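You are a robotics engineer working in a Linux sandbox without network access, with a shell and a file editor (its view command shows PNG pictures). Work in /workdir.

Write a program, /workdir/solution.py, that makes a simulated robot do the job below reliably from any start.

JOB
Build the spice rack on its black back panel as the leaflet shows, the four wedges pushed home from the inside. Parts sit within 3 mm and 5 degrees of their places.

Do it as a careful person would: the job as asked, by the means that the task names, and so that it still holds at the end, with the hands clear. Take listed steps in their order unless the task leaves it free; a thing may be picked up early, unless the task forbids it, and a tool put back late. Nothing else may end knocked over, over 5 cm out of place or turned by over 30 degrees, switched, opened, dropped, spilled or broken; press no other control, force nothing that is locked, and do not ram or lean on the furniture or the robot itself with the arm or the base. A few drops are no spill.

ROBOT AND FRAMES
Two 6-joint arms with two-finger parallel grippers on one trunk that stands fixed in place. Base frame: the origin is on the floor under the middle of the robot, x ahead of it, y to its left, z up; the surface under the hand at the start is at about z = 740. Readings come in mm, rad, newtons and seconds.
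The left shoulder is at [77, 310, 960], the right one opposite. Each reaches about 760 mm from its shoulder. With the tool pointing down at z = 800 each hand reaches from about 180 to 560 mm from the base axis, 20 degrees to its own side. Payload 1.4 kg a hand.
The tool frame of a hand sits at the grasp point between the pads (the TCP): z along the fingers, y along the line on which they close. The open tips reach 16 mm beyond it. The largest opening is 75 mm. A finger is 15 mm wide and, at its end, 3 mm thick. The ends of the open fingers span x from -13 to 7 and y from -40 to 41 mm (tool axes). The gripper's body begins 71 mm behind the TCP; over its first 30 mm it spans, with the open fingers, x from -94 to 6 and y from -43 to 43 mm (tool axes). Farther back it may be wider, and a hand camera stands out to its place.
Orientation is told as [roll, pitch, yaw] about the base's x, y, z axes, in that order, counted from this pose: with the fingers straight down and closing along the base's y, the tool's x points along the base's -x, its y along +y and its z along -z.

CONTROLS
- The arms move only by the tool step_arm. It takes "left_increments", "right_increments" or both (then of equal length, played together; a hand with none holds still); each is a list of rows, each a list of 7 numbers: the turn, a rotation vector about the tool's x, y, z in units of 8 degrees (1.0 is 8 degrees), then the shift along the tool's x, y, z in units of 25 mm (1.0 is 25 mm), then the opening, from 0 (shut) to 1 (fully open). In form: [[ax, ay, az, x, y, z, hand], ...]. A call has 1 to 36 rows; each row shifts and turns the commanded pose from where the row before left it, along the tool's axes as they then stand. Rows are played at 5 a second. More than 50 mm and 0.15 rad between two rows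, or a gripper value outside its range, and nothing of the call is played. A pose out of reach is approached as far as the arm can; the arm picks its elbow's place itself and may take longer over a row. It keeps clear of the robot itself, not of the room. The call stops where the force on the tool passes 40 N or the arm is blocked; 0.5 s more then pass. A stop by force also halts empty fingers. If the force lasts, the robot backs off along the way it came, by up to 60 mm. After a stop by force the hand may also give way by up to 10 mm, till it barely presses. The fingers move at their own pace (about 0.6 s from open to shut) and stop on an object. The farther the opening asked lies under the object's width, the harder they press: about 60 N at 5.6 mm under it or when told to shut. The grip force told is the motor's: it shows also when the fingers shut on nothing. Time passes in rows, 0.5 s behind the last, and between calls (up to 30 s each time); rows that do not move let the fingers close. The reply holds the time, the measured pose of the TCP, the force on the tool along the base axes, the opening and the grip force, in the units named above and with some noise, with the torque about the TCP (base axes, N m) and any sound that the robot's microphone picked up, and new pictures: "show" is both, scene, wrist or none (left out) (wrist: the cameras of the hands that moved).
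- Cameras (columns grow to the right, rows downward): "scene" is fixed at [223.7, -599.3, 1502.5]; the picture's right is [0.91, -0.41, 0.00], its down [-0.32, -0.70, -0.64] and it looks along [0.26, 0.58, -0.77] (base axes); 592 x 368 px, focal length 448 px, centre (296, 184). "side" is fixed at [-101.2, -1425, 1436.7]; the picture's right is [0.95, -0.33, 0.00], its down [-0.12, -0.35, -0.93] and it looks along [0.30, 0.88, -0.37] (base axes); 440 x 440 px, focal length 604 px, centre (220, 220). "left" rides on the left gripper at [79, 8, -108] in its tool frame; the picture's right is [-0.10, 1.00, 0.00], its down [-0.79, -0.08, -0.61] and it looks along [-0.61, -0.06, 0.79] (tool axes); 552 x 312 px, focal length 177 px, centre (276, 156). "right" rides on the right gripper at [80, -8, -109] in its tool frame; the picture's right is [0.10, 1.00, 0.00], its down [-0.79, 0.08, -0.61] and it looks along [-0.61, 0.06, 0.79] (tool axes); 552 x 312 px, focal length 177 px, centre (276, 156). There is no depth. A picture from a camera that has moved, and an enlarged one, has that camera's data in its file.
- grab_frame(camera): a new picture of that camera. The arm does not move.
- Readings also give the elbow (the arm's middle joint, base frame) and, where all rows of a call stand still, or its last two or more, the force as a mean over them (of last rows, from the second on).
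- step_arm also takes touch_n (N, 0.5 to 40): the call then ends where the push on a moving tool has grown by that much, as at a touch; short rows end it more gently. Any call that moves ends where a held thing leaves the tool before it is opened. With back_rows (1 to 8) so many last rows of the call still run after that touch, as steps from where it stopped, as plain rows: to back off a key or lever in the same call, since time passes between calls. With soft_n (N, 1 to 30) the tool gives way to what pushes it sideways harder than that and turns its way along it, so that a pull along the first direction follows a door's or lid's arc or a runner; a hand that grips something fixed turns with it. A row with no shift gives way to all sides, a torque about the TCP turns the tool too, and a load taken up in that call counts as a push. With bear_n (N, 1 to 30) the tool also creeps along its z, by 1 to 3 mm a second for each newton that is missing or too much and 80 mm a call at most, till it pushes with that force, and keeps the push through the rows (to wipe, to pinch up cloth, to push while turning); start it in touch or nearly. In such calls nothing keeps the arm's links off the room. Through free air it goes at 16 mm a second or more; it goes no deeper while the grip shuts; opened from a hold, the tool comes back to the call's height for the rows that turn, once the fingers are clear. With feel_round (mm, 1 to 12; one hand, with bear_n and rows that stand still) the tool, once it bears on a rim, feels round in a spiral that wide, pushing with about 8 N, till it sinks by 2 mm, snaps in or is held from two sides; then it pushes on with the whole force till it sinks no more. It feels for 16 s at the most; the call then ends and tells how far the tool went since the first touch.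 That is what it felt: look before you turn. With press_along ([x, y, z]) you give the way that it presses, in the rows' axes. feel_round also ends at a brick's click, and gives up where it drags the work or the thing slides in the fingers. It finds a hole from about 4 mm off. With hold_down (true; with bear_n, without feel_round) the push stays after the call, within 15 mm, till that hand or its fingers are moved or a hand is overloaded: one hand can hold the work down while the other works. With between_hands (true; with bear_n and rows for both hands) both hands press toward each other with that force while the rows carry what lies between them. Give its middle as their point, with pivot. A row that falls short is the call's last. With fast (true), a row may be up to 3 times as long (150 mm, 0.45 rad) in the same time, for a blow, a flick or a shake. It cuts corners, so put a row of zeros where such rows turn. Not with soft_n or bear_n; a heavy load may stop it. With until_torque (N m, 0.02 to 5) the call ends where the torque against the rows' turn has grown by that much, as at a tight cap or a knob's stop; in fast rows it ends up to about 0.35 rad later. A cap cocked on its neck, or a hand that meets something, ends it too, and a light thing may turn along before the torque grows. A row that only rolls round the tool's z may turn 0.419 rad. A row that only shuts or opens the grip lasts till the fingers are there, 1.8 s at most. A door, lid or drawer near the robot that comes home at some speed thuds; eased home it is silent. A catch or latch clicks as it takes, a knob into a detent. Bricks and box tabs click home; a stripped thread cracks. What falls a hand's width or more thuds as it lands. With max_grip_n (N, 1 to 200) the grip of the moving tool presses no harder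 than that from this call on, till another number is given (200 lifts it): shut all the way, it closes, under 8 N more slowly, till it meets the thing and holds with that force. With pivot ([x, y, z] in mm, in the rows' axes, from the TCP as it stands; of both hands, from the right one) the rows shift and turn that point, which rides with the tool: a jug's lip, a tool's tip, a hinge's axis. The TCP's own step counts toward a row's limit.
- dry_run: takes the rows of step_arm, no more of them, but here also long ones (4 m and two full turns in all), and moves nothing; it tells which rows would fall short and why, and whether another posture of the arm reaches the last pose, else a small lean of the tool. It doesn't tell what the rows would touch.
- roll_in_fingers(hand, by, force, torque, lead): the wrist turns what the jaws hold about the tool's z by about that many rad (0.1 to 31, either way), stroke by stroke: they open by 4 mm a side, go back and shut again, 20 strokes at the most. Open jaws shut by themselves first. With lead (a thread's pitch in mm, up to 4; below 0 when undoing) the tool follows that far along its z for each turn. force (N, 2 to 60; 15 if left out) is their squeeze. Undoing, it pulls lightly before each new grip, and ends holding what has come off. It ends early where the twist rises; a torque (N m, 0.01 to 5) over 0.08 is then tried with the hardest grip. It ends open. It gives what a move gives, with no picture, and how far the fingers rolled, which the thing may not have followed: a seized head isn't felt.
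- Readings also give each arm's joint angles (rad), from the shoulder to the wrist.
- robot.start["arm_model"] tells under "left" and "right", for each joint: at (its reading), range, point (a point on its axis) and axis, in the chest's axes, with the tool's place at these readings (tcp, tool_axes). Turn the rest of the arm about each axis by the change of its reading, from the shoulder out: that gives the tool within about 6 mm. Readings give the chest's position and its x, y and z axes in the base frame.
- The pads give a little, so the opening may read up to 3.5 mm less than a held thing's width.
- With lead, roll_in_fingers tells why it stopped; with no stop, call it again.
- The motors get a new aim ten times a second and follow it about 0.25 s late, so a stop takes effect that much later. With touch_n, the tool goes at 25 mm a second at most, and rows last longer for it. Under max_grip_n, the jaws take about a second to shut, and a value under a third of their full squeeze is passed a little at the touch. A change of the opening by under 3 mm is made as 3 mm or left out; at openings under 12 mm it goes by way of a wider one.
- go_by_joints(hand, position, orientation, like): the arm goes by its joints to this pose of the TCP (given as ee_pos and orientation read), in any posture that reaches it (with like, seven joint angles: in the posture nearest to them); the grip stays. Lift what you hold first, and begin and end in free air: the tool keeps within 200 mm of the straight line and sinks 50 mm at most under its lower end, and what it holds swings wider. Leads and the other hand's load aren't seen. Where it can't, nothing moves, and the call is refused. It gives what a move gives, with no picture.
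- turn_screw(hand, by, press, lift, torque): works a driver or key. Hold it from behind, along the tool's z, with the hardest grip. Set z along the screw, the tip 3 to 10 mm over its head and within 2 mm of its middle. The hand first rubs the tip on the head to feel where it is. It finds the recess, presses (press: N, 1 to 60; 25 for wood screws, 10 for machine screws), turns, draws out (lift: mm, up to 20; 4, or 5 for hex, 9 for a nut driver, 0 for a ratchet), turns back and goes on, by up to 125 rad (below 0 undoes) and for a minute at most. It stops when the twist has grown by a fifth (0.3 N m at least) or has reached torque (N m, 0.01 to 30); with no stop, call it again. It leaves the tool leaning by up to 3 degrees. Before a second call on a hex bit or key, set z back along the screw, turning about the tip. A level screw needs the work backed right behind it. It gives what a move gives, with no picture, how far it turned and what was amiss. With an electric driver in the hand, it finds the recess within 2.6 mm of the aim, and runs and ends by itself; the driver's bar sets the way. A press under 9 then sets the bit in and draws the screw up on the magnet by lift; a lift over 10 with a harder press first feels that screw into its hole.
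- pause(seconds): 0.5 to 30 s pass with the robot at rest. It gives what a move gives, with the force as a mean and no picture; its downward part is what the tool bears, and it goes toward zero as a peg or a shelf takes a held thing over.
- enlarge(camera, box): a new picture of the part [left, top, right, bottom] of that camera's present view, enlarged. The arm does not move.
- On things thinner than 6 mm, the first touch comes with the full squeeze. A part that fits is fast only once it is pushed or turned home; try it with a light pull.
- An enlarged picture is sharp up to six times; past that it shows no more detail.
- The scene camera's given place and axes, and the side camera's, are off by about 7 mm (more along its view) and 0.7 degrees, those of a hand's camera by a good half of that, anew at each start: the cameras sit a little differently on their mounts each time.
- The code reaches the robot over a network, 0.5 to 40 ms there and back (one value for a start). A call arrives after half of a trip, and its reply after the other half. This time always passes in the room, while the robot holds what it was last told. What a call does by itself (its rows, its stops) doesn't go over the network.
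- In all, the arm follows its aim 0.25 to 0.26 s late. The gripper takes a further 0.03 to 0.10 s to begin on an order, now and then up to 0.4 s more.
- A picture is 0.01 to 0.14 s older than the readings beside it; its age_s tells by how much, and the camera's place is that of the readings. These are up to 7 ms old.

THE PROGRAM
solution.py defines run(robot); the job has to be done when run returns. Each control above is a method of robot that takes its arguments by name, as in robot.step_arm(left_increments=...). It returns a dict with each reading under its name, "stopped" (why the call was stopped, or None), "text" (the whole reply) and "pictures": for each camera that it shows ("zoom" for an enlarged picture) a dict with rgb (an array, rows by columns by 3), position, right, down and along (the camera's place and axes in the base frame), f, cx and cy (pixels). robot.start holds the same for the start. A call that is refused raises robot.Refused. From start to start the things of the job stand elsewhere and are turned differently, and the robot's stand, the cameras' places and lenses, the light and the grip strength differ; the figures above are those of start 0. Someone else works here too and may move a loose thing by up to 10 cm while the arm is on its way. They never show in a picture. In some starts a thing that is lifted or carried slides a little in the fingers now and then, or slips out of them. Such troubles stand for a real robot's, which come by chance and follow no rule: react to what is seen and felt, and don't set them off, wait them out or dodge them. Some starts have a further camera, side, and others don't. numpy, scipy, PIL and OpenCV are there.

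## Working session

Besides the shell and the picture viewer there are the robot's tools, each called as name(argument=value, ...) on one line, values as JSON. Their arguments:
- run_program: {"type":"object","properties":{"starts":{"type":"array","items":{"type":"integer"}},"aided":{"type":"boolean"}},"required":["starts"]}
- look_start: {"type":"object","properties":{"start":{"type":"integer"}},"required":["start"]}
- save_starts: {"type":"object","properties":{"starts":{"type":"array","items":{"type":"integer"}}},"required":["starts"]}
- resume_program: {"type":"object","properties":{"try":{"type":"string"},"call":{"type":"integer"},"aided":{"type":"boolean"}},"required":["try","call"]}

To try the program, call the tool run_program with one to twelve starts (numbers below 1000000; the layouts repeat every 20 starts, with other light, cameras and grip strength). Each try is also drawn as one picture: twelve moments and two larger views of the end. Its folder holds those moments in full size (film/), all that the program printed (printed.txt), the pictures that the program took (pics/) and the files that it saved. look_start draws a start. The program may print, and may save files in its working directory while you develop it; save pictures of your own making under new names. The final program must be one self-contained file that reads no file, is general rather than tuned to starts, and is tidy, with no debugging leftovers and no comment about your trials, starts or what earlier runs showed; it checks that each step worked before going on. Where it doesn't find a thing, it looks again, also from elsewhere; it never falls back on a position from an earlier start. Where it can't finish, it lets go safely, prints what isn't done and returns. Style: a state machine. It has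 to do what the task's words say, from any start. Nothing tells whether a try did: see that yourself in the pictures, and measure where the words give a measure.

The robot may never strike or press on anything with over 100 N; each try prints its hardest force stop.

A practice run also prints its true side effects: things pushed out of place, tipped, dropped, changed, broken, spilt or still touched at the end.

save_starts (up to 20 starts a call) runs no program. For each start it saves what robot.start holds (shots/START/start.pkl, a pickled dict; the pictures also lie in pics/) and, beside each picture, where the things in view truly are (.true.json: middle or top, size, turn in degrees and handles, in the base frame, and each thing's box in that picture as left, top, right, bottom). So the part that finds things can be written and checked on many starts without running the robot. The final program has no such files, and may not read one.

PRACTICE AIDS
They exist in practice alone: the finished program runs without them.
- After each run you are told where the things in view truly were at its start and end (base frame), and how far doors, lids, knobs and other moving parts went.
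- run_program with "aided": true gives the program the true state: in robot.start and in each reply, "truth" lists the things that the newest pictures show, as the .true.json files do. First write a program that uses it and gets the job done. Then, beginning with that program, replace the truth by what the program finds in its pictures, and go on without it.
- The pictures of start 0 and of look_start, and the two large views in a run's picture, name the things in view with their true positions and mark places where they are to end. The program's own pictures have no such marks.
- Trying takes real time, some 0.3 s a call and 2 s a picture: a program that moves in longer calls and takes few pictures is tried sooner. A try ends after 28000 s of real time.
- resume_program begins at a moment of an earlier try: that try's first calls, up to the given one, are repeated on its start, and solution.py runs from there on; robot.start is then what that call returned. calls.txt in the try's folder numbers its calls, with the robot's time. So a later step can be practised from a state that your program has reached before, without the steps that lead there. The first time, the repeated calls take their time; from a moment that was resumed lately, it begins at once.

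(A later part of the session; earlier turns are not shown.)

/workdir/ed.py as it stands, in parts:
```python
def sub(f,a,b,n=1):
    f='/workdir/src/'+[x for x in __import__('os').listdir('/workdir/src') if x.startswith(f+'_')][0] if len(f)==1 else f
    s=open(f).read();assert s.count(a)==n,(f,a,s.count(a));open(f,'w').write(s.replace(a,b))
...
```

```bash
cd /workdir; cat src/f_survey.py; cat devrun.py whole.py ed.py show.py plan_all.py
```

```text
# ---------------------------------------------------------------- finding things

def ramp(x, low, high):
    return np.clip((x - low) / (high - low), 0, 1)


def tones(rgb):
    """Log brightness, redness and greenness."""
    red, green, blue = np.moveaxis(np.log(rgb + 15), -1, 0)
    return np.concatenate([colour(rgb), (green - (red + blue) / 2)[..., None]], -1)


def cues(light, red, green):
    """From 0 to 1, how much a colour is of each kind; its tones are given relative to the bench's."""
    warm, dark = ramp(red, 0.15, 0.4), ramp(light, -0.4, -0.7) * ramp(red, 0.5, 0.3)
    coloured = ramp(np.abs(green), 0.1, 0.2)
    return {"warm": warm, "dark": dark, "pale": warm * ramp(light, 0, 0.4) * ramp(red, 1.1, 0.85),
            "bench": ramp(np.abs(red), 0.3, 0.15) * ramp(light, -0.9, -0.6) * (1 - coloured),
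            "thing": np.max([ramp(red, 0.35, 0.5), ramp(light, -0.7, -1.0), ramp(light, 0.5, 0.8), coloured], axis=0)}


class Sweep:
    """What several shots agree on, at any height over the bench. What the screens hide is left out."""

    PITCH = BenchMap.PITCH / 2
    CELLS = np.indices(2 * np.array(BenchMap.SHAPE)).transpose(1, 2, 0) * PITCH + BenchMap.CORNER

    def __init__(self, shots, screens=()):
        self.views, self.cues = [shot.fixed_view() for shot in shots], []
        middle = self.points(0)[60:260:4, 100:500:4].reshape(-1, 3)
        for shot, view in zip(shots, self.views):
            rgb = np.vstack([v.colours_at(middle) for s, v in zip(shots, self.views) if s.hand is shot.hand])
            blue = rgb[:, 2] - rgb[:, 0]
            relative = tones(view.smooth) - np.median(tones(rgb[blue > np.median(blue)]), axis=0)
            self.cues.append(cues(*np.moveaxis(relative, 2, 0)))
        for view in self.views:
            view.hide([apply(t.world, t.board.corners()) for t in screens], 1.5)

    def points(self, height):
        return np.dstack([self.CELLS, np.full(self.CELLS.shape[:2], BENCH_Z + height)])

    def level(self, cue, height):
        """For each cell at this height, from 0 to 1, how surely every view that sees it shows the cue there."""
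        sums, origin = np.array([0.3, 0.4]), [*BenchMap.CORNER, BENCH_Z + height, 1]
        for view, shown in zip(self.views, self.cues):
            camera = view.camera.world
            lens = np.array([[view.f, 0, view.centre[0]], [0, view.f, view.centre[1]], [0, 0, 1]])
            warp = lens @ inv(camera)[:3] @ np.c_[[0, self.PITCH, 0, 0], [self.PITCH, 0, 0, 0], origin]
            votes = (np.dstack([1 - shown[cue], np.ones_like(shown[cue])]) * (1 - view.hidden[..., None])).astype(np.float32)
            votes = cv2.warpPerspective(votes, warp, self.CELLS.shape[1::-1], flags=cv2.INTER_LINEAR | cv2.WARP_INVERSE_MAP)
            squares = ((self.CELLS[:, :1, 0] - camera[0, 3]) ** 2 + (self.CELLS[:1, :, 1] - camera[1, 3]) ** 2
                       + (origin[2] - camera[2, 3]) ** 2) / 450 ** 2
            sums = sums + votes / (1 + squares * squares * squares)[..., None]
        return np.exp(-2.5 * sums[..., 0] / sums[..., 1]).astype(np.float32)

    def section(self, board, T, height):
        """A template of the board's cross-section at a height, set against a ring round it."""
        half = int(max(board.size) / 2 / self.PITCH) + 14
        offsets = (np.indices((2 * half + 1,) * 2).reshape(2, -1).T - half) * self.PITCH
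        local = apply(inv(T @ board.plane), np.c_[offsets, np.full(len(offsets), BENCH_Z + height)])
        inside = (np.abs(local) <= board.half).all(1)
        inside[inside] = board.contains(local[inside, :2])
        away = cv2.distanceTransform((~inside).reshape(2 * half + 1, -1).astype(np.uint8), cv2.DIST_L2, 3) * self.PITCH
        inside, ring = away == 0, (away > 2.5) & (away < 8 + min(board.size[:2]) / 15)
        return (inside / inside.sum() - ring / ring.sum()).astype(np.float32)

    def bare(self):
        """The largest patch of bench that nothing stands on."""
        bare = cv2.morphologyEx((self.level("bench", 0) > 0.45).astype(np.uint8), cv2.MORPH_OPEN, np.ones((5, 5), np.uint8))
        patches = cv2.connectedComponents(bare, connectivity=4)[1]
        return patches == 1 + np.bincount(patches.ravel(), minlength=2)[1:].argmax()

    def behind_front_edge(self):
        return self.CELLS[..., 0] > self.CELLS[(self.bare().sum(1) > 60).argmax(), 0, 0] + 12

    def candidates(self, board, sign, most):
        """The poses where the board shows its sign best, the best first."""
        levels = np.array([self.level(sign.cue, height) for height in sign.heights]) * self.behind_front_edge()
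        best, best_yaw = np.full(levels[0].shape, -1.0), np.zeros(levels[0].shape)
        for yaw in sign.yaws:
            score = np.mean([cv2.filter2D(level, -1, self.section(board, rot("z", yaw) @ sign.rest, height))
                             for level, height in zip(levels, sign.heights)], axis=0)
            best, best_yaw = np.maximum(best, score), np.where(score > best, yaw, best_yaw)
        for _ in range(most):
            cell = np.unravel_index(best.argmax(), best.shape)
            if best[cell] < 0.12:
                break
            yield shift(*self.CELLS[cell]) @ rot("z", best_yaw[cell]) @ sign.rest
            offsets = (self.CELLS - self.CELLS[cell]) @ rot("z", best_yaw[cell])[:2, :2]
            best[(np.abs(offsets) < board.size[:2] * [0.8, 0.5] + 10).all(2)] = -1


def resting(board, foot=0.0):
    return shift(z=BENCH_Z + foot + board.size[2] / 2)


Sign = collections.namedtuple("Sign", "rest cue heights yaws")

# How each thing rests, the cue that shows it, the heights over the bench where it does, and the headings to try.
SIGNS = {
    BACK: Sign(resting(BACK), "dark", [11.5], range(0, 180, 4)),
    RAIL: Sign(resting(RAIL), "warm", [8], range(0, 180, 3)),
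    SHELF: Sign(resting(SHELF, 6), "pale", [65.5], range(0, 180, 3)),
    SIDE: Sign(resting(SIDE, 6), "pale", [77, 103.5], range(0, 360, 3)),
    DIVIDER: Sign(resting(DIVIDER, 6), "pale", [65.5], range(0, 180, 4)),
    LEAFLET: Sign(shift(z=BENCH_Z + 1) @ rot("x", -27) @ shift(0, 10, 148.5), "warm", [6, 30], range(-130, -49)),
    WEDGE: Sign(resting(WEDGE), "warm", [5], range(0, 180, 10)),
}
KIT = {BACK: 1, SIDE: 2, SHELF: 2, DIVIDER: 1, RAIL: 2, WEDGE: 4}


def overlap(board, T, thing):
    """Whether a board at this pose would pass through the thing."""
    local = apply(inv(thing.world @ thing.board.plane) @ T, board.skin)
    local = local[(np.abs(local) < thing.board.half + [0, 0, 1]).all(1)]
    return thing.board.contains(local[:, :2]).sum() > len(board.skin) / 10


class Survey:
    """Looks over the bench with both hands' cameras, finds the parts, and learns how the arms' readings err."""

    # Where the tool goes, for the left hand: x, y, z, heading and tilt.
    STATIONS = ((340, 70, 960, -20, -5), (400, 230, 950, -75, 0), (470, 330, 930, -25, 15),
                (330, 300, 950, 20, -5), (440, 70, 940, 45, 10), (270, 110, 950, 60, -15))

    def __init__(self, work, shots):
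        self.work, self.belief, self.shots = work, work.belief, shots
        for part in work.all(*KIT):
            self.belief.forget(part)
        self.before = list(self.belief.nodes), self.belief.cov.copy()

    @classmethod
    def go_round(cls, work, turn):
        """Takes the shots; each turn from slightly other places."""
        shots, aside = [], shift(0, 35 * np.sin(2.4 * turn)) @ rot("z", 15 * np.sin(1.7 * turn))
        for hand in work.hands:
            work.make_way_for(hand)
            hand.opening = hand.FULL_OPENING
            for x, y, z, heading, tilt in cls.STATIONS:
                poses = [shift(x, y * hand.side, z) @ aside @ rot("z", heading * hand.side) @ rot("y", -tilt - more) @ DOWN
                         for more in range(0, 20, 3)]
                work.travel(hand, poses[(hand.postures(poses)[1] > 0.1).argmax()])
                shots.append(hand.shoot())
        return cls(work, shots)

    def calibrate(self, mm, degrees):
        """Fits the arms' errors and the parts' places to all shots, beginning with the doubts from before them."""
        self.belief.nodes, self.belief.cov = list(self.before[0]), self.before[1].copy()
        parts = self.work.all(*KIT)
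        for part in parts:
            self.belief.put(part, on_bench(mm, degrees) if part.parent is None else SEATED)
        for shot in self.shots:
            self.work.study([shot], parts)
        for hand in self.work.hands:
            hand.update_pose()

    def confirm(self, board, poses, cov, *but):
        """Fits the board from each of the poses to the shots that show it; returns the best agreement and pose."""
        others, results = self.work.standing(*but), []
        for T in poses:
            thing, belief = Node(T, None, board), Belief()
            belief.put(thing, cov)
            views = [shot.fixed_view() for shot in self.shots]
            views = sorted(views, key=lambda v: -len(edge_points(v, thing, others + [thing], 4)[0]))[:6]
            fit = Fit(belief, [thing], others, views)
            fit.step(views, 5, 12, 40).loosen(6).step(views, 4, 5)
            results.append((fit.score, fit.found[thing] * (fit.count[thing] >= 15), thing.local))
        return max(results, key=lambda result: result[0])[1:]

    def is_there(self, part):
        return self.confirm(part.board, [part.world], spread(1.5, 1), part)[0] > (0.4 if part.parent is None else 0.3)

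    def find_back(self):
        work = self.work
        for T in Sweep(self.shots).candidates(BACK, SIGNS[BACK], 1):
            work.back = back = work.back or work.add(BACK, T)
            back.local = min(T, T @ rot("z", 180), key=lambda S: gap(S, back.local)[1])
            self.calibrate(12, 4)
            if not any(t.parent is back for t in work.things):
                back.local = self.confirm(BACK, [back.local, back.local @ rot("z", 180)], on_bench(2, 1), back)[1]

    def search(self, board):
        """Adds the parts of this kind that are not known yet."""
        work, in_holder = self.work, board in (SIDE, SHELF, DIVIDER)
        if len(work.all(board)) == KIT[board]:
            return
        screens = [t for t in work.things if t.board is not BACK] if board is WEDGE else []
        for T in Sweep(self.shots, screens).candidates(board, SIGNS[board], KIT[board] + 5):
            if len(work.all(board)) < KIT[board] and not any(overlap(board, T, thing) for thing in work.things):
                flips = (0, 180) if board in (SIDE, WEDGE) else (0,)
                agreement, T = self.confirm(board, [T @ rot("z", a) for a in flips], on_bench(4, 1 + 300 / board.size[0]))
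                if agreement > (0.25 if in_holder else 0.55):
                    part = work.add(board, T, on_bench(3, 3))
                    if in_holder and all(gap(T, plate.world)[0] > 60 or abs(apply(inv(plate.world), T[:3, 3])[1]) > 20
                                         for plate in work.all(PLATE)):
                        work.add_holder(part)

    def map_bench(self):
        """Notes where the bench is bare, and piles up points where other people's things stand."""
        bench, things = self.work.bench, self.work.things
        sweep, own = Sweep(self.shots, things), bench.under_any(things, 16)
        bench.bare |= sweep.bare()[::2, ::2] | bench.under_any(things, 8)
        solid, clutter = ~own & sweep.behind_front_edge()[::2, ::2], []
        for height in range(5, 200, 12):
            solid &= (sweep.level("thing", height) > 0.45)[::2, ::2]
            rim = solid & (cv2.erode(solid.astype(np.uint8), np.ones((3, 3), np.uint8)) == 0)
            clutter.append(sweep.points(height)[::2, ::2][rim])
        self.work.clutter = np.vstack(clutter)

    def run(self):
        """Drops the parts that are no longer where they were and looks for the missing ones. Returns what is still missing."""
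        work = self.work
        if work.back is None or not self.is_there(work.back):
            self.find_back()
        else:
            self.calibrate(3, 1.5)
        if work.back is None or not self.is_there(work.back):
            return [BACK]
        for part in work.all(SIDE, SHELF, DIVIDER, RAIL, WEDGE):
            if not self.is_there(part):
                work.remove(part)
        for board in (RAIL, SHELF, SIDE, DIVIDER):
            self.search(board)
        self.calibrate(5, 2)
        if not work.all(LEAFLET):
            for T in Sweep(self.shots, work.things).candidates(LEAFLET, SIGNS[LEAFLET], 1):
                work.add(LEAFLET, T)
        self.search(WEDGE)
        self.map_bench()
        return [board for board, number in KIT.items() if len(work.all(board)) < number]
import sys,os,re,pickle,json,time
sys.path.insert(0,'/workdir')
from dev import *
import dev
M=load('abcdefg')
def start_no(): return int(re.search(r'start(\d+)',os.getcwd()).group(1))
class Counted:
    def __init__(s,robot,n=0): s._r=robot;s.n=n;s.start=robot.start;s.Refused=robot.Refused;s.last=robot.start
    def __getattr__(s,k):
        if k.startswith('__'): raise AttributeError(k)
        f=getattr(s._r,k)
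        def g(**a):
            r=f(**a);s.n+=1;s.last=r
            for line in r.get('text','').split('\n'):
                if re.search('reach|short|sound|thud|click|left the|slip|stopped',line): print('  TEXT c%d'%s.n,line[:260])
            return r
        return g
BOARDS={k:v for k,v in M.__dict__.items() if isinstance(v,M.Board)}
def save(obj,robot,tag):
    class P(pickle.Pickler):
        def persistent_id(s,o):
            if o is robot: return 'robot'
            if isinstance(o,M.Board):
                for k,v in BOARDS.items():
                    if v is o: return k
    with open(f'state_{robot.n}.pkl','wb') as f: P(f).dump(obj)
    print(f'[state {robot.n} {tag}]')
def restore(path,robot):
    class U(pickle.Unpickler):
        def persistent_load(s,k): return robot if k=='robot' else BOARDS[k]
    return U(open(path,'rb')).load()
def fmt(T):
    from scipy.spatial.transform import Rotation
    return '(%.1f %.1f %.1f | %.1f %.1f %.1f)'%(*T[:3,3],*Rotation.from_matrix(T[:3,:3]).as_euler('xyz',degrees=True))
def name(t): return next((k for k,v in BOARDS.items() if v is t.board),'?').lower()
LOOKS=[0];QUIET=[False]
def hook(robot):
    ab=M.Belief.absorb;st=M.Fit.step;un=M.Fit.undo
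    def step(s,views,*a,**k):
        s.views=views;return st(s,views,*a,**k)
    def report(fit,tag):
        if isinstance(fit,M.FingerFit) or QUIET[0] is True: return
        LOOKS[0]+=1
        d=fit.drift().reshape(-1,6)
        big=' '.join('%s %.1f/%.1f'%(name(n) if n.board else 'f',np.linalg.norm(x[:3]),np.degrees(np.linalg.norm(x[3:]))) for n,x in zip(fit.nodes,d) if np.linalg.norm(x[:3])>.7 or np.linalg.norm(x[3:])>.01)
        if not QUIET[0] or tag or min(fit.found[t] for t in fit.targets[:1])<.7: print(f'  look{LOOKS[0]} c{robot.n} {tag}',' '.join('%s %.2f/%d'%(name(t),fit.found[t],fit.count[t]) for t in fit.targets if fit.count[t]),'| moved',big)
        ims=[draw(M,v,fit.things,fit.targets) for v in fit.views]
        os.makedirs('L',exist_ok=True);grid(ims,2 if len(ims)>1 else 1,f'L/{LOOKS[0]}.jpg')
    def absorb(s,fit): report(fit,'');ab(s,fit)
    def undo(fit): report(fit,'UNDO');un(fit)
    M.Belief.absorb=absorb;M.Fit.step=step;M.Fit.undo=undo
def seed_truth(W,s,mm=3,deg=2):
    rng=np.random.default_rng(s)
    for n in truth_nodes(M,start_truth(s)):
        W.add(n.board,n.local@M.shift(*rng.normal(0,mm,2))@M.rot('z',rng.normal(0,deg)*(n.board in(M.WEDGE,M.RAIL,M.BACK))),M.on_bench(mm*1.5,deg*1.5))
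globals().update({k:v for k,v in M.__dict__.items() if not k.startswith('__')})
def seed_fixtures(W,s):
    for t in list(W.things):
        if t.board in(SIDE,SHELF,DIVIDER): W.add_holder(t)
    xh=[t for t in W.things if t.board is SIDE][0].world[0,3]
    lf=[t for t in start_truth(s) if t['name']=='leaflet']
    c,yaw=(lf[0]['centre'],lf[0]['yaw']) if lf else ((xh+284,-20),-93)
    W.add(LEAFLET,shift(c[0],c[1],740)@rot('z',yaw)@shift(y=-97)@rot('x',-27)@shift(z=148.5))
    b=W.bench;b.bare=(b.cells[...,0]>xh-265)&(b.cells[...,0]<xh+200)&(b.cells[...,1]>-440)&(b.cells[...,1]<390)
STATES=('survey','recover','choose','draw_back_near','pick_up','put_down','line_up','insert','back_off','release')
def gname(e): 
    g=e.grasp;T=g.tool;return '%s %s u%.0f turn%.0f tilt%.0f'%(e.hand.name,name(e.part),(T@[1,0,16,1])[0],yaw_of(T@DOWN),-np.degrees(np.arcsin(T[2,0])))+(' slew%d'%g.slew if g.slew else '')
def trace(robot,states=None,keep=True,strokes=True):
    def wrap_(n):
        f=getattr(Job,n)
        def g(self):
            if keep and n in('choose','insert','line_up'): 
                with open(os.devnull,'w') as nul:
                    o=sys.stdout;sys.stdout=nul;save(self,robot,n);sys.stdout=o
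            t=time.time();c=robot.n
            if n not in('choose',): print(f'{n} c{c}')
            QUIET[0]=n=='survey'
            try: r=f(self)
            finally:
                QUIET[0]=False
                if n=='survey': print('  survey %.0fs'%(time.time()-t),compare(self.work,start_no()) if self.surveys==1 else [(name(p),fmt(p.world)) for p in self.work.all(*KIT) if p.parent is None])
            if n=='choose':
                e=self.errand
                print(f'choose c{c} {time.time()-t:.0f}s ->',r and r.__name__,*((gname(e),'cost %.1f'%e.cost,'from',fmt(e.part.world),'SLOT' if e.slot else 'to',fmt(e.target)) if e and r and r.__name__=='pick_up' else ()))
            return r
        g.__name__=n;setattr(Job,n,g)
    for n in states or STATES: wrap_(n)
    if strokes:
        pu=Job.push;la=Job.look_at_joint;ho=Job.home_in;car=Workplace.carry;CUR=[None]
        def push(J,T,*f):
            print('   push' if len(f)==1 else '   sway',end='');CUR[0]=(J,T)
            try: return pu(J,T,*f)
            finally: print(' Fz %.0f'%J.errand.hand.force[2]);CUR[0]=None
        def home_in(J,T):
            print('   home',end='');CUR[0]=(J,T)
            try: ho(J,T)
            finally: print();CUR[0]=None
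        def look(J,play):
            q=QUIET[0];QUIET[0]=2
            try: la(J,play)
            finally: QUIET[0]=q
            if CUR[0]: print(' L%d'%LOOKS[0]+err(J,J.errand.mirror,CUR[0][1]),end='')
        def carry(W,*a,**k):
            car(W,*a,**k)
            if CUR[0] and not k.get('pushes'): J,T=CUR[0];print(' '+err(J,J.errand.mirror,T),end='')
        Job.push=push;Job.home_in=home_in;Job.look_at_joint=look;Workplace.carry=carry
def err(J,m,T):
    p=J.errand.part;f=FITTINGS[p.board];e=apply(inv(J.place())@p.world,f.ends*m)-apply(T,f.ends*m)
    return '['+'|'.join('%.1f %.1f %.1f'%tuple(x) for x in e)+']'
def resume(robot,run,n,state,**k):
    robot=Counted(robot,n);hook(robot);trace(robot,**k)
    J=restore(glob.glob(f'/workdir/runs/{run}_*')[0]+f'/state_{n}.pkl',robot)
    for t in J.work.things: assert t.board in BOARDS.values()
    J.run(getattr(J,state))
def compare(W,s):
    out=[]
    for t in truth_nodes(M,start_truth(s)):
        c=[x for x in W.things if x.board is t.board];x=min(c,key=lambda x:np.linalg.norm((x.world-t.world)[:3,3]),default=None)
        if x is None: out.append(name(t)+' NONE');continue
        a=wrap(yaw_of(x.world)-yaw_of(t.world));a=wrap(2*a)/2 if t.board in(RAIL,SHELF,DIVIDER) else a
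        out.append('%s %.1f/%.1f'%(name(t)[:2],np.linalg.norm((x.world-t.world)[:3,3]),a))
    return ' '.join(out)
def whole(robot,**k):
    out=sys.stdout;sys.stdout=log=open('log.txt','w',buffering=1);t=time.time()
    try:
        robot=Counted(robot);hook(robot);trace(robot,**k);J=Job(robot);J.run(J.prepare);print('END c%d'%robot.n,len(J.mounted()),'mounted; real %.0f min cpu %.0f s'%((time.time()-t)/60,time.process_time()))
    finally:
        sys.stdout=out;log.close()
        L=open('log.txt').read().split('\n');print('back_offs',sum(l.startswith('back_off') for l in L),'sways',sum('sway' in l for l in L))
        print('\n'.join(l[:150] for l in L if re.search('Setback|END|Not done',l))[-900:])
import sys;sys.path.insert(0,'/workdir')
from devrun import *
def run(robot): whole(robot,keep=False)
def sub(f,a,b,n=1):
    f='/workdir/src/'+[x for x in __import__('os').listdir('/workdir/src') if x.startswith(f+'_')][0] if len(f)==1 else f
    s=open(f).read();assert s.count(a)==n,(f,a,s.count(a));open(f,'w').write(s.replace(a,b))
def between(f,a,b,new):
    """replace from the start of a up to (not including) b"""
    f='/workdir/src/'+[x for x in __import__('os').listdir('/workdir/src') if x.startswith(f+'_')][0] if len(f)==1 else f
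    s=open(f).read();assert s.count(a)==1,(f,a,s.count(a));i=s.index(a);j=s.index(b,i+1) if b else len(s);open(f,'w').write(s[:i]+new+s[j:])
from dev import *
d=glob.glob(f'/workdir/runs/{sys.argv[1]}*')[0];ims=[];raw='-r' in sys.argv;k=2 if '-2' in sys.argv else 1
for n in [a for a in sys.argv[2:] if a[0]!='-']:
    im=np.array(Image.open(f'{d}/L/{n}.jpg'));t=[im[y:y+312,x:x+552][::-1,::-1].copy() for y in range(0,im.shape[0],312) for x in range(0,im.shape[1],552)]
    t=[cv2.resize(x,None,fx=k,fy=k,interpolation=cv2.INTER_CUBIC) for x in t if x.any()];cv2.putText(t[0],n,(3,14),0,.5,(255,255,0),1);ims+=t
grid(ims,3 if k==1 else 2)
from devrun import *
class R:
    def __init__(s,n): s.start=pickle.load(open(f'/workdir/shots/{n%20}/start.pkl','rb'))
for s in map(int,sys.argv[1:]):
    J=Job(R(s));W=J.work;seed_truth(W,s,0,0);seed_fixtures(W,s);J.back=[t for t in W.things if t.board is BACK][0];out=[];t0=time.time()
    try:
        for k in range(32):
            st=J.choose()
            if st is None: break
            if st.__name__=='draw_back_near':
                site=J.building_site();ob=W.obstacles(J.back);c=0
                for T in J.way_to(site)[::6]: c=access(J.hands,BACK,T,ob,c,T)
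                out.append('PULL%.0f(%.1f,room %.0f)'%(site[1,3],c.min(),min(ob.room_for(BACK,T) for T in J.way_to(site))));J.back.local=site;continue
            e=J.errand
            out.append('%s%s%s%.0f'%(e.hand.name[0].upper(),name(e.part)[:2],'' if e.slot else '>(%d,%d,%d)'%(*e.target[:2,3],yaw_of(e.target)),e.cost)+('t%.0f'%-np.degrees(np.arcsin(e.grasp.tool[2,0])))+('s%d'%e.grasp.slew if e.grasp.slew else ''))
            if e.slot: e.part.local,e.part.parent=e.target,J.back;e.slot.part=e.part
            else: e.part.local=e.target
    except Setback as x: out.append('FAIL '+str(x))
    print(s,'%.0fs'%(time.time()-t0),' '.join(out),flush=True)
```

```bash
cd /workdir
python - <<'E'
from ed import *
sub('/workdir/devrun.py',"            r=f(**a);s.n+=1;s.last=r\n","            if s.n>LIMIT[0] or time.time()-T0>LIMIT[1]*60: print('END BUDGET');raise Budget()\n            r=f(**a);s.n+=1;s.last=r\n")
sub('/workdir/devrun.py',"class Counted:","LIMIT=[2200,55];T0=time.time()\nclass Budget(BaseException): pass\nclass Counted:")
sub('/workdir/devrun.py',"    finally:\n        sys.stdout=out;log.close()","    except Budget: pass\n    finally:\n        sys.stdout=out;log.close()")
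E
ls runs | tail -8; wc runs/031*/log.txt; du -sh runs; df -h . | tail -1; head -c 7000 runs/031_start45/log.txt | cut -c1-260
```

```text
030_start10
030_start3
031_start40
031_start41
031_start42
031_start44
031_start45
031_start50
   261   3561  22262 runs/031_start40/log.txt
   189   2514  15043 runs/031_start41/log.txt
    58    656   3952 runs/031_start42/log.txt
   130   1639   9725 runs/031_start44/log.txt
  8211  46844 328089 runs/031_start45/log.txt
   180   2304  13921 runs/031_start50/log.txt
  9029  57518 392992 total
4.5G	runs
/dev/vda        252G  6.1G   76G   8% /
survey c4
  survey 107s ba 2.4/0.2 si 1.4/0.0 sh 1.7/0.1 ra 2.0/-0.4 we 1.8/-0.5 we 1.2/-0.3 si 1.5/-0.0 sh 1.7/0.1 ra 2.3/0.6 we 1.9/0.3 we 2.3/-0.4 di 1.8/-0.1
choose c40 10s -> pick_up left rail u30 turn180 tilt8 cost 2.6 from (298.7 84.0 744.2 | -0.0 -0.1 78.6) to (440.0 336.0 744.5 | 0.0 0.0 180.0)
pick_up c40
  look1 c46  rail 0.88/160 | moved rail 2.4/0.2 f 2.9/0.2
  look2 c50  rail 0.86/160 | moved rail 1.1/0.1
put_down c55
  look3 c62  rail 0.95/310 divider 0.62/190 | moved rail 1.8/0.9 f 2.4/0.3 f 1.7/0.3
  look4 c71  rail 0.84/362 divider 0.58/183 | moved f 0.9/0.2 f 1.0/0.3
choose c71 3s -> pick_up right rail u-30 turn0 tilt8 cost 2.4 from (301.8 -286.2 744.4 | -0.0 0.1 76.6) to (424.0 -424.0 744.5 | 0.0 0.0 15.0)
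pick_up c71
  look5 c76  rail 0.89/152 | moved rail 1.5/0.0 f 1.4/0.1
  look6 c81  rail 0.88/160 | moved rail 1.5/0.2 f 1.3/0.1
put_down c84
  look7 c88  rail 0.96/119 | moved rail 1.6/0.3
  look8 c94  rail 0.86/153 | moved f 1.1/0.1
choose c94 12s -> pick_up right wedge u0 turn-90 tilt32 cost 7.8 from (636.7 -60.9 751.0 | -0.0 -0.0 114.3) to (320.0 168.0 751.0 | 0.0 0.0 180.0)
pick_up c94
  look9 c98  wedge 0.99/96 | moved 
  look10 c104  wedge 0.98/97 | moved f 1.0/0.1
put_down c110
  look11 c117  wedge 1.00/172 back 0.47/81 side 0.53/45 side 0.91/34 | moved wedge 3.5/0.3 f 0.9/0.2 f 0.8/0.3
  look12 c125  wedge 1.00/220 back 0.76/92 side 0.68/50 side 0.86/29 | moved f 0.9/0.1
choose c125 2s -> draw_back_near
draw_back_near c125
  look13 c130  back 0.75/198 | moved back 1.6/0.2 f 0.8/0.0
  look14 c136  back 0.74/195 | moved f 1.1/0.1
  look15 c143  back 0.75/85 | moved back 2.9/0.4 f 0.8/0.3
  look16 c145  back 0.62/85 | moved back 3.1/0.5 f 1.0/0.2
  look17 c148  back 0.73/119 | moved back 1.1/0.3
choose c148 9s -> pick_up left side u-20 turn0 tilt8 cost 4.6 from (500.9 209.4 795.0 | 0.0 -0.1 0.1) to (416.0 -12.4 800.7 | 0.0 0.1 -90.6)
pick_up c148
  look18 c153  side 0.90/172 | moved side 1.4/0.2
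  look19 c159  side 0.89/271 | moved 
put_down c165
  look20 c172  side 0.96/225 back 0.87/286 | moved side 0.9/0.6 f 2.1/0.3 back 1.5/0.1
  look21 c180  side 0.93/354 back 0.90/234 | moved side 1.9/0.2 f 0.7/0.2
choose c180 2s -> draw_back_near
draw_back_near c180
  look22 c185  back 0.62/164 | moved back 1.1/0.1
  look23 c190  back 0.67/159 | moved 
  look24 c195  back 0.71/38 | moved back 0.9/0.3
  look25 c198  back 0.58/57 | moved back 0.7/0.1 f 0.7/0.0
choose c198 2s -> draw_back_near
draw_back_near c198
  look26 c201  back 0.57/174 | moved back 2.1/0.1
  look27 c206  back 0.60/159 | moved 
  look28 c213  back 0.64/33 | moved 
  look29 c216  back 0.59/56 | moved back 1.0/0.2
choose c216 3s -> draw_back_near
draw_back_near c216
  look30 c219  back 0.59/158 | moved back 1.1/0.1
  look31 c225  back 0.59/152 | moved 
  look32 c232  back 0.55/60 | moved back 1.2/0.0
choose c232 2s -> draw_back_near
draw_back_near c232
  look33 c235  back 0.56/156 | moved 
  look34 c241  back 0.52/147 | moved back 0.7/0.1
  look35 c249  back 0.58/60 | moved 
choose c249 2s -> draw_back_near
draw_back_near c249
  look36 c252  back 0.58/157 | moved 
  look37 c256  back 0.55/155 | moved back 1.7/0.2
  look38 c261  back 0.57/60 | moved back 1.4/0.2
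choose c261 2s -> draw_back_near
draw_back_near c261
  look39 c264  back 0.55/158 | moved 
  look40 c269  back 0.57/151 | moved back 1.0/0.1
  look41 c277  back 0.56/59 | moved back 1.0/0.1
choose c277 2s -> draw_back_near
draw_back_near c277
  look42 c280  back 0.56/154 | moved 
  look43 c285  back 0.56/151 | moved back 1.7/0.2
  look44 c292  back 0.61/61 | moved back 1.0/0.1
choose c292 2s -> draw_back_near
draw_back_near c292
  look45 c295  back 0.57/157 | moved 
  look46 c299  back 0.55/150 | moved 
  look47 c307  back 0.51/76 | moved 
choose c307 2s -> draw_back_near
draw_back_near c307
  look48 c310  back 0.58/156 | moved 
  look49 c315  back 0.53/150 | moved back 1.3/0.2
  look50 c321  back 0.60/60 | moved back 1.1/0.2
choose c321 2s -> draw_back_near
draw_back_near c321
  look51 c324  back 0.58/154 | moved 
  look52 c328  back 0.57/146 | moved back 1.2/0.2
  look53 c333  back 0.63/59 | moved back 1.3/0.1
choose c333 2s -> draw_back_near
draw_back_near c333
  look54 c336  back 0.56/155 | moved 
  look55 c340  back 0.54/142 | moved 
  look56 c347  back 0.62/61 | moved 
choose c347 2s -> draw_back_near
draw_back_near c347
  look57 c350  back 0.53/153 | moved 
  look58 c356  back 0.55/151 | moved back 1.8/0.2
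  look59 c364  back 0.53/77 | moved back 1.9/0.2
choose c364 2s -> draw_back_near
draw_back_near c364
  look60 c367  back 0.55/154 | moved 
  look61 c372  back 0.57/155 | moved back 2.0/0.3
  look62 c378  back 0.59/58 | moved back 1.1/0.2
choose c378 2s -> draw_back_near
draw_back_near c378
  look63 c381  back 0.56/157 | moved 
  look64 c385  back 0.56/149 | moved back 0.8/0.1
  look65 c391  back 0.62/60 | moved back 1.3/0.1
choose c391 2s -> draw_back_near
draw_back_near c391
  look66 c394  back 0.56/153 | moved 
  look67 c400  back 0.53/149 | moved back 1.0/0.1
  look68 c406  back 0.54/57 | moved 
choose c406 2s -> draw_back_near
draw_back_near c406
  look69 c409  back 0.56/153 | moved 
  look70 c414  back 0.56/146 | moved back 1.6/0.2
  look71 c420  back 0.59/58 | moved back 1.0/0.1
choose c420 2s -> draw_back_near
draw_back_near c420
  look72 c423  back 0.58/153 | moved 
  look73 c429  back 0.54/147 | moved back 1.7/0.2
  look74 c435  back 0.55/76 | moved back 1.5/0.2
choose c435 2s -> draw_back_near
draw_back_near c435
  look75 c438  back 0.54/150 | moved 
  look76 c444  back 0.57/145 | moved back 1.0/0.1
  look77 c450  back 0.61/59 | moved back 1.0/0.3
choose c450 2s -> draw_back_near
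draw_back_near c450
  look78 c453  back 0.58/156 | moved 
  look79 c457  back 0.56/139 | moved 
  look80 c465  back 0.59/61 | moved back 0.8/0.2
choose c465 2s -> draw_back_near
draw_back_near c465
  look81 c468  back 0.54/149 | moved 
  look82 c472  back 0.56/144 | moved back 1.6/0.2
  look83 c478  back 0.59/58 | moved back 1.4/0.1
choose c478 2s -> draw_back_near
draw_back_near c478
  look84 c481  back 0.55/152 | moved 
  look85 c485  back 0.57/155 | moved back 1.3/0.1
  look86 c490  back 0.52/73 | moved back 1.6/0.2
choose c490 2s -> draw_back_near
draw_back_near c490
  look87 c494  back 0.57/150 | moved 
  look88 c498  back 0.54/146 | moved back 1.5/0.2
  look89 c504  back 0.52/75 | moved 
choose c504 2s -> draw_back_near
draw_back_near c504
  look90 c507  back 0.55/152 | moved 
  look91 c512  back 0.55/143 | moved back 1.6/0.2
  look92 c520  back 0.63/59 | moved back 1.4/0.1
choose c520 1s -> draw_back_near
draw_back_near c520
  look93 c523  back 0.59/148 | moved 
  look94 c529  back 0.56/144 | moved back 0.9/0.1
  look95 c535  back 0.55/56 | moved back 1.1/0.2
choose c535 2s -> draw_back_near
draw_back_near c535
  look96 c538  back 0.56/150 | moved 
  look97 c543  back 0.54/142 | moved 
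  look98 c551  back 0.60/60 | moved 
choose c551 2s -> draw_back_near
draw_back_near c551
  look99 c554  back 0.53/148 | moved 
  look100 c560
```

```bash
cd /workdir; cut -c1-330 runs/031_start50/log.txt | grep -v "^  look.*[0-9]$" | head -150; rm -rf runs/031_start45/L runs/031_start45/pics
```

```text
survey c4
  survey 103s ba 2.1/-0.1 si 1.2/-0.2 sh 0.9/-0.1 ra 0.8/0.0 we 2.4/-1.9 we 2.3/0.6 si 1.2/-0.2 sh 0.9/-0.2 ra 2.2/-0.6 we 1.4/-0.1 we 1.0/0.5 di 1.5/-0.3
choose c37 3s -> pick_up left side u-20 turn0 tilt8 cost 1.0 from (401.1 210.6 795.0 | 0.0 -0.1 -0.2) SLOT (-100.0 0.0 43.5 | 0.0 0.0 90.0)
pick_up c37
  look1 c43  side 0.90/153 | moved 
line_up c51
insert c60
   home [0.5 0.4 -0.5|0.5 1.7 -0.2] [1.2 -0.2 0.0|1.2 -0.2 -0.6] [-1.2 0.9 1.2|-1.2 0.7 0.8] [-0.4 0.5 0.3|-0.4 0.1 0.4] L4[-0.4 0.8 -2.3|-0.4 0.9 -2.9] [-0.9 -1.2 0.2|-0.9 -2.0 0.4] [-1.0 0.1 -0.3|-1.0 -0.4 -0.8] [0.5 0.0 -0.7|0.5 -0.2 -0.9] L5[0.0 -0.7 -1.9|0.0 -0.8 -1.4]
   push L6[0.3 -0.3 -0.3|0.3 -0.1 -0.0] Fz 3
   push L7[-0.1 -0.2 -1.1|-0.1 -0.4 -1.3] Fz 1
   push L8[0.1 -0.1 -0.4|0.1 -0.2 -0.2] Fz 1
   push L10[0.0 0.3 -0.4|0.0 0.3 -0.2] Fz 6
release c113
off by [ 0.   0.3 -0.1  0.1 -0.2 -0. ]
choose c122 0s -> pick_up left side u-20 turn0 tilt16 cost 1.6 from (401.0 155.6 795.1 | -0.1 -0.2 -0.2) SLOT (100.0 0.0 43.5 | 0.0 0.0 90.0)
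pick_up c122
  look13 c131  side 0.80/103 | moved 
line_up c135
insert c143
   home [-0.4 1.6 2.1|-0.4 1.4 3.0] [-0.2 1.7 0.6|-0.2 1.9 0.8] [0.6 1.2 0.3|0.6 1.4 0.5] [-0.1 0.3 -0.3|-0.1 0.2 -0.1] L15[2.4 0.8 -0.5|2.4 1.2 -0.1] [-0.2 0.5 0.2|-0.2 0.5 0.0] L16[0.6 1.0 -0.1|0.6 1.1 -0.2] [-1.4 0.3 0.1|-1.4 0.1 0.0] [-0.7 -0.1 0.5|-0.7 -0.3 0.3] L17[-0.2 0.2 0.2|-0.2 0.0 -0.0]
   push  look18 c175 UNDO side 0.93/404 back 0.74/412 side 0.38/32 | moved f 1.3/0.4 f 0.9/0.2
 L19[-0.3 0.9 -3.1|-0.3 0.8 -2.9] Fz -2
   push L20[-0.5 -0.7 -2.8|-0.5 -0.8 -2.3] Fz -1
   push L21[-0.3 -0.3 -0.6|-0.3 -0.5 -0.9] Fz -0
   push L22[-0.4 0.3 -0.0|-0.4 0.2 0.1] Fz 7
release c196
off by [-0.2 -0.2 -0.1  0.1 -0.  -0. ]
choose c205 2s -> pick_up right shelf u-48 turn0 tilt8 cost 0.8 from (400.5 -269.1 776.2 | -0.1 -0.1 -0.2) SLOT (0.0 -75.0 36.0 | 0.0 0.0 180.0)
pick_up c205
  look25 c214  shelf 0.93/137 | moved 
line_up c218
insert c227
   home [-0.3 -1.2 0.6|-0.3 -1.6 0.2] [0.2 0.6 0.2|0.2 -0.2 0.6] [0.4 1.2 -0.1|0.4 0.0 0.3] [-0.2 0.0 0.2|-0.2 0.0 -0.6] L27[-0.2 -1.3 -0.4|-0.2 -0.7 -0.9] [-0.1 0.2 0.2|-0.1 0.3 -0.2] L28[-0.7 -0.7 -0.4|-0.7 -0.1 -0.5]
   push L29[-0.8 -0.0 -1.0|-0.8 0.4 -1.0] Fz 0
   home [-0.4 -0.3 1.1|-0.4 0.1 1.0] L30[-0.4 -0.4 0.7|-0.4 0.1 0.8]
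   push L31[-0.0 -0.2 -0.6|-0.0 0.2 -0.9] Fz 0
   push L32[-0.4 -0.1 -0.6|-0.4 0.5 -0.3] Fz 8
release c272
  look33 c281  back 0.89/535 side 0.78/106 side 0.90/193 shelf 0.78/287 | moved 
off by [-0.4  0.2 -0.2 -0.   0.1 -0.1]
choose c281 1s -> pick_up right shelf u-48 turn0 tilt8 cost 0.8 from (400.3 -214.1 776.2 | 0.0 -0.1 -0.1) SLOT (0.0 15.0 36.0 | 0.0 0.0 180.0)
pick_up c281
  look35 c290  shelf 0.97/139 | moved 
line_up c296
insert c305
   home [0.1 -1.4 1.2|0.1 -0.9 1.0] [0.2 0.8 1.0|0.2 0.4 0.0] [1.2 2.1 0.5|1.3 0.7 0.3] [0.8 1.2 -0.5|0.8 0.1 -0.3] [0.0 -0.2 -1.2|0.0 0.1 -1.4] L37[1.7 0.9 -1.2|1.7 0.5 -1.5] [1.0 0.2 -0.4|1.0 -0.1 -0.9] [0.3 0.1 1.1|0.3 0.2 0.7] L38[0.7 0.1 0.7|0.7 0.3 0.5]
   push L39[0.5 -0.1 0.7|0.5 0.1 0.5] Fz 2
   home [-0.1 0.9 -0.1|-0.1 0.9 -0.5] [-0.2 0.3 0.1|-0.2 0.3 -0.3] L40[-0.3 -0.1 -0.4|-0.3 0.1 -0.6]
   push L41[-0.2 0.0 0.8|-0.2 0.2 0.7] Fz 2
   push L42[-0.5 0.3 -0.0|-0.5 0.4 -0.0] Fz 11
release c353
  look43 c362  back 0.86/494 side 0.78/87 side 0.81/237 shelf 0.86/91 shelf 0.71/291 | moved 
off by [-0.5  0.3  0.1 -0.1  0.1 -0.1]
choose c362 1s -> pick_up left divider u0 turn0 tilt8 cost 0.9 from (401.3 265.4 776.5 | -0.1 -0.0 -0.2) SLOT (0.0 -30.0 36.0 | 0.0 0.0 90.0)
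pick_up c362
line_up c377
  look49 c398  divider 0.86/333 back 0.83/301 side 0.65/80 side 0.86/156 shelf 0.85/247 shelf 0.79/227 | moved 
insert c398
   home [0.6 -0.7 1.8|0.6 -0.5 1.6] [-0.2 0.4 -0.5|-0.2 0.5 -0.6] L50[0.1 0.6 -0.7|0.1 0.8 -0.9] [0.2 -0.6 0.1|0.2 -0.3 -0.3] [-0.7 1.3 -0.2|-0.7 1.1 0.2] [0.7 0.1 0.6|0.7 -0.2 0.7] L51[0.8 0.3 0.7|0.8 0.1 0.7]
   push L52[1.4 -0.4 0.4|1.4 -0.5 0.4] Fz 1
   home [-0.0 -0.8 0.7|-0.0 -0.9 0.6] [0.7 -0.0 0.8|0.7 -0.3 0.9] [0.5 -0.4 -0.8|0.5 -0.7 -1.0] [-0.1 0.2 1.1|-0.1 -0.1 0.8] L53[0.3 0.2 1.0|0.3 -0.2 0.9]
   push L54[-0.1 0.0 -1.0|-0.1 -0.2 -0.7] Fz 0
   push L56[0.0 -0.0 -0.2|0.0 -0.2 -0.2] Fz 8
release c452
off by [ 0.  -0.2  0.1  0.1 -0.1  0. ]
choose c461 3s -> pick_up right rail u-30 turn0 tilt8 cost 1.0 from (226.8 82.4 744.4 | 0.0 -0.1 85.1) SLOT (0.0 -32.0 70.5 | 0.0 0.0 180.0)
pick_up c461
  look58 c466  rail 0.90/152 | moved 
  look59 c470  rail 0.91/157 | moved 
line_up c474
insert c483
   home [2.4 2.5 1.8|2.2 0.2 0.2] [1.0 0.0 1.5|0.8 0.1 0.3] [-0.6 -0.0 -1.2|-0.5 0.1 -1.0] L61[0.0 0.6 -1.3|0.0 0.4 -1.4]
   push L62[0.8 -0.1 -0.2|0.6 -0.1 -1.3] Fz 2
   push L63[-2.4 0.4 0.2|-2.8 1.0 -2.2] Fz 0
   push L64[-2.0 0.1 -5.2|-1.8 1.1 -2.2] Fz 2
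   push L65[-2.0 0.1 -4.3|-1.7 1.3 5.0] Fz 5
   sway L66[-0.7 -0.2 -9.1|-0.4 0.7 0.0] Fz -2
   push L67[-0.6 -0.2 -4.6|-0.6 0.6 -2.7] Fz -2
   push L68[-0.3 -0.2 -0.1|-0.3 0.6 0.2] Fz 8
release c541
  look69 c550  back 0.89/211 side 0.75/110 side 0.83/180 shelf 0.64/200 shelf 0.77/142 divider 0.65/65 rail 0.73/491 | moved 
off by [-0.4  0.1  0.  -0.1  0.1 -0.2]
choose c550 1s -> pick_up left rail u30 turn180 tilt16 cost 1.9 from (218.3 -196.1 743.9 | 0.0 -0.2 83.4) SLOT (0.0 58.0 70.5 | 0.0 0.0 180.0)
pick_up c550
line_up c564
insert c573
   home [0.5 -1.3 1.5|0.5 -1.0 1.4] [-0.6 -0.8 0.1|-0.5 0.5 0.8] [-0.2 0.0 -1.3|-0.0 1.4 -0.6] [-0.3 -0.6 0.6|-0.3 -1.0 0.9] [-1.4 -0.0 -0.2|-1.4 0.4 0.1] [-0.3 0.3 0.7|-0.3 0.4 1.0] L73[0.6 -0.9 0.7|0.6 -1.9 0.9] [0.3 0.3 0.1|0.2 0.2 -0.7] L74[0.3 -0.3 0.3|0.1 -0.6 -0.7]
   push  look75 c599  rail 0.68/457 back 0.84/160 side 0.77/123 side 0.90/70 shelf 0.84/81 shelf 0.82/92 divider 0.69/55 rail 0.66/245 | moved 
  look76 c605  rail 0.68/457 back 0.84/158 side 0.77/124 side 0.90/70 shelf 0.83/81 shelf 0.84/92 divider 0.67/55 rail 0.65/245 | moved 
 L76[0.3 -0.0 0.1|0.1 -0.4 -1.0] Fz 2
   push  look77 c612  rail 0.68/456 back 0.83/157 side 0.73/127 side 0.86/73 shelf 0.80/79 shelf 0.80/92 divider 0.45/56 rail 0.67/249 | moved f 1.1/0.2 back 1.5/0.1 f 0.9/0.3
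 L78[-1.4 -0.5 -0.3|-1.3 -1.0 0.3] Fz 1
   push  look79 c625  rail 0.65/454 back 0.80/157 side 0.67/109 side 0.98/50 shelf 0.78/81 shelf 0.86/130 divider 0.47/68 rail 0.71/240 | moved f 0.8/0.1 f 0.8/0.2
 L80[-1.3 -0.2 -0.2|-1.2 -0.7 1.3] Fz -1
   push  look81 c638  rail 0.65/443 back 0.67/161 side 0.79/106 side 0.82/51 shelf 0.84/80 shelf 0.86/137 divider 0.71/55 rail 0.71/244 | moved back 0.9/0.0
  look82 c644  rail 0.64/444 back 0.68/160 side 0.76/108 side 0.82/51 shelf 0.82/80 shelf 0.86/137 divider 0.69/55 rail 0.71/244 | moved 
  look83 c650  rail 0.65/443 back 0.69/159 side 0.78/108 side 0.82/51 shelf 0.83/81 shelf 0.87/137 divider 0.69/55 rail 0.72/244 | moved 
 L83[-0.7 0.3 -1.0|-0.7 -0.1 -0.4] Fz -1
   push  look84 c657  rail 0.70/383 back 0.72/119 side 0.82/153 side 0.72/74 shelf 0.82/73 shelf 0.86/146 divider 0.75/61 rail 0.72/240 | moved 
 L85[-0.5 0.4 0.7|-0.5 0.2 1.2] Fz 1
   push L86[-0.1 0.4 0.1|-0.1 0.4 0.1] Fz 8
release c670
off by [-0.2  0.3  0.2  0.   0.   0. ]
choose c679 3s -> pick_up right wedge u-18 turn180 tilt8 cost 1.2 from (316.6 -351.7 751.0 | -0.0 -0.0 87.9) SLOT (101.0 -32.0 86.0 | 0.0 0.0 0.0)
pick_up c679
  look89 c687  wedge 0.93/101 | moved 
line_up c692
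insert c699
   home [-1.5 -0.9 -0.9] [-1.2 -0.8 -0.9] [0.2 0.0 -0.8] [2.9 -1.4 0.2] [0.9 -0.9 -0.2] [0.1 -1.1 -0.8] [-0.2 0.6 -0.7] L91[-1.1 0.6 -1.4] [1.7 -1.4 0.3] [2.6 -1.3 -1.3] [-0.9 -0.0 -0.6] L92[-0.5 0.2 -0.7]
   push L93[0.3 -0.4 -1.1] Fz -1
   push L94[-1.7 1.0 0.6] Fz -0
   push L95[-2.8 0.1 -0.7] Fz 2
   sway L96[4.8 -0.9 -0.2] Fz -1
   push L97[2.5 -0.5 0.7] Fz 1
   push  look98 c747 UNDO wedge 0.90/48 back 0.74/186 side 0.86/21 side 0.74/155 shelf 0.73/112 shelf 0.38/64 divider 0.43/21 rail 0.86/193 rail 0.96/142 | moved f 1.1/0.5 back 1.4/0.3
 L99[0.9 -0.5 1.2] Fz 0
release c747
off by [-0.7 -0.1 -0.1  0.   0.   0.1]
choose c754 3s -> pick_up left wedge u-18 turn180 tilt8 cost 1.4 from (503.4 309.4 751.1 | 0.0 -0.0 -165.9) SLOT (-101.0 -32.0 86.0 | 0.0 0.0 180.0)
pick_up c754
  look102 c765  wedge 0.93/105 | moved 
line_up c769
insert c776
   home [-8.1 -2.0 -0.1] [-5.8 -2.0 0.3] [-1.9 -1.5 0.9] [-0.8 -1.4 0.4] [-0.2 -1.1 1.1] [0.3 -0.9 1.0] [0.8 -0.5 0.8] L104[-0.9 -1.8 1.0] [0.4 -0.9 0.8] L105[-1.5 -1.9 1.3] [-0.6 -0.7 0.8] L106[0.2 -1.9 0.9] [0.3 -0.9 0.7] L107[1.3 -1.4 1.2] [1.4 -0.0 1.4] [1.5 0.3 1.2]
   push L108[-2.1 -0.7 1.5] Fz 11
   push L109[-1.9 -2.1 1.0] Fz 13
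   push L110[-4.1 0.6 1.6] Fz 14
   sway L111[-2.9 0.2 1.7] Fz 13
   push L112[-11.5 0.4 -1.2] Fz 16
   sway L113[-9.1 0.2 -0.7] Fz 15
back_off c834
line_up c835
insert c842
   home [2.5 3.4 10.4] [9.0 4.9 7.0] [11.3 3.8 6.9]  TEXT c846 left hand out of reach, approached as far as the arm can: row 4 (row 4: the arm would meet the other arm; short by 3.0 mm and 0.017 rad)

Setback: the left arm fell short
recover c846
END c846 8 mounted; real 22 min cpu 163 s
```

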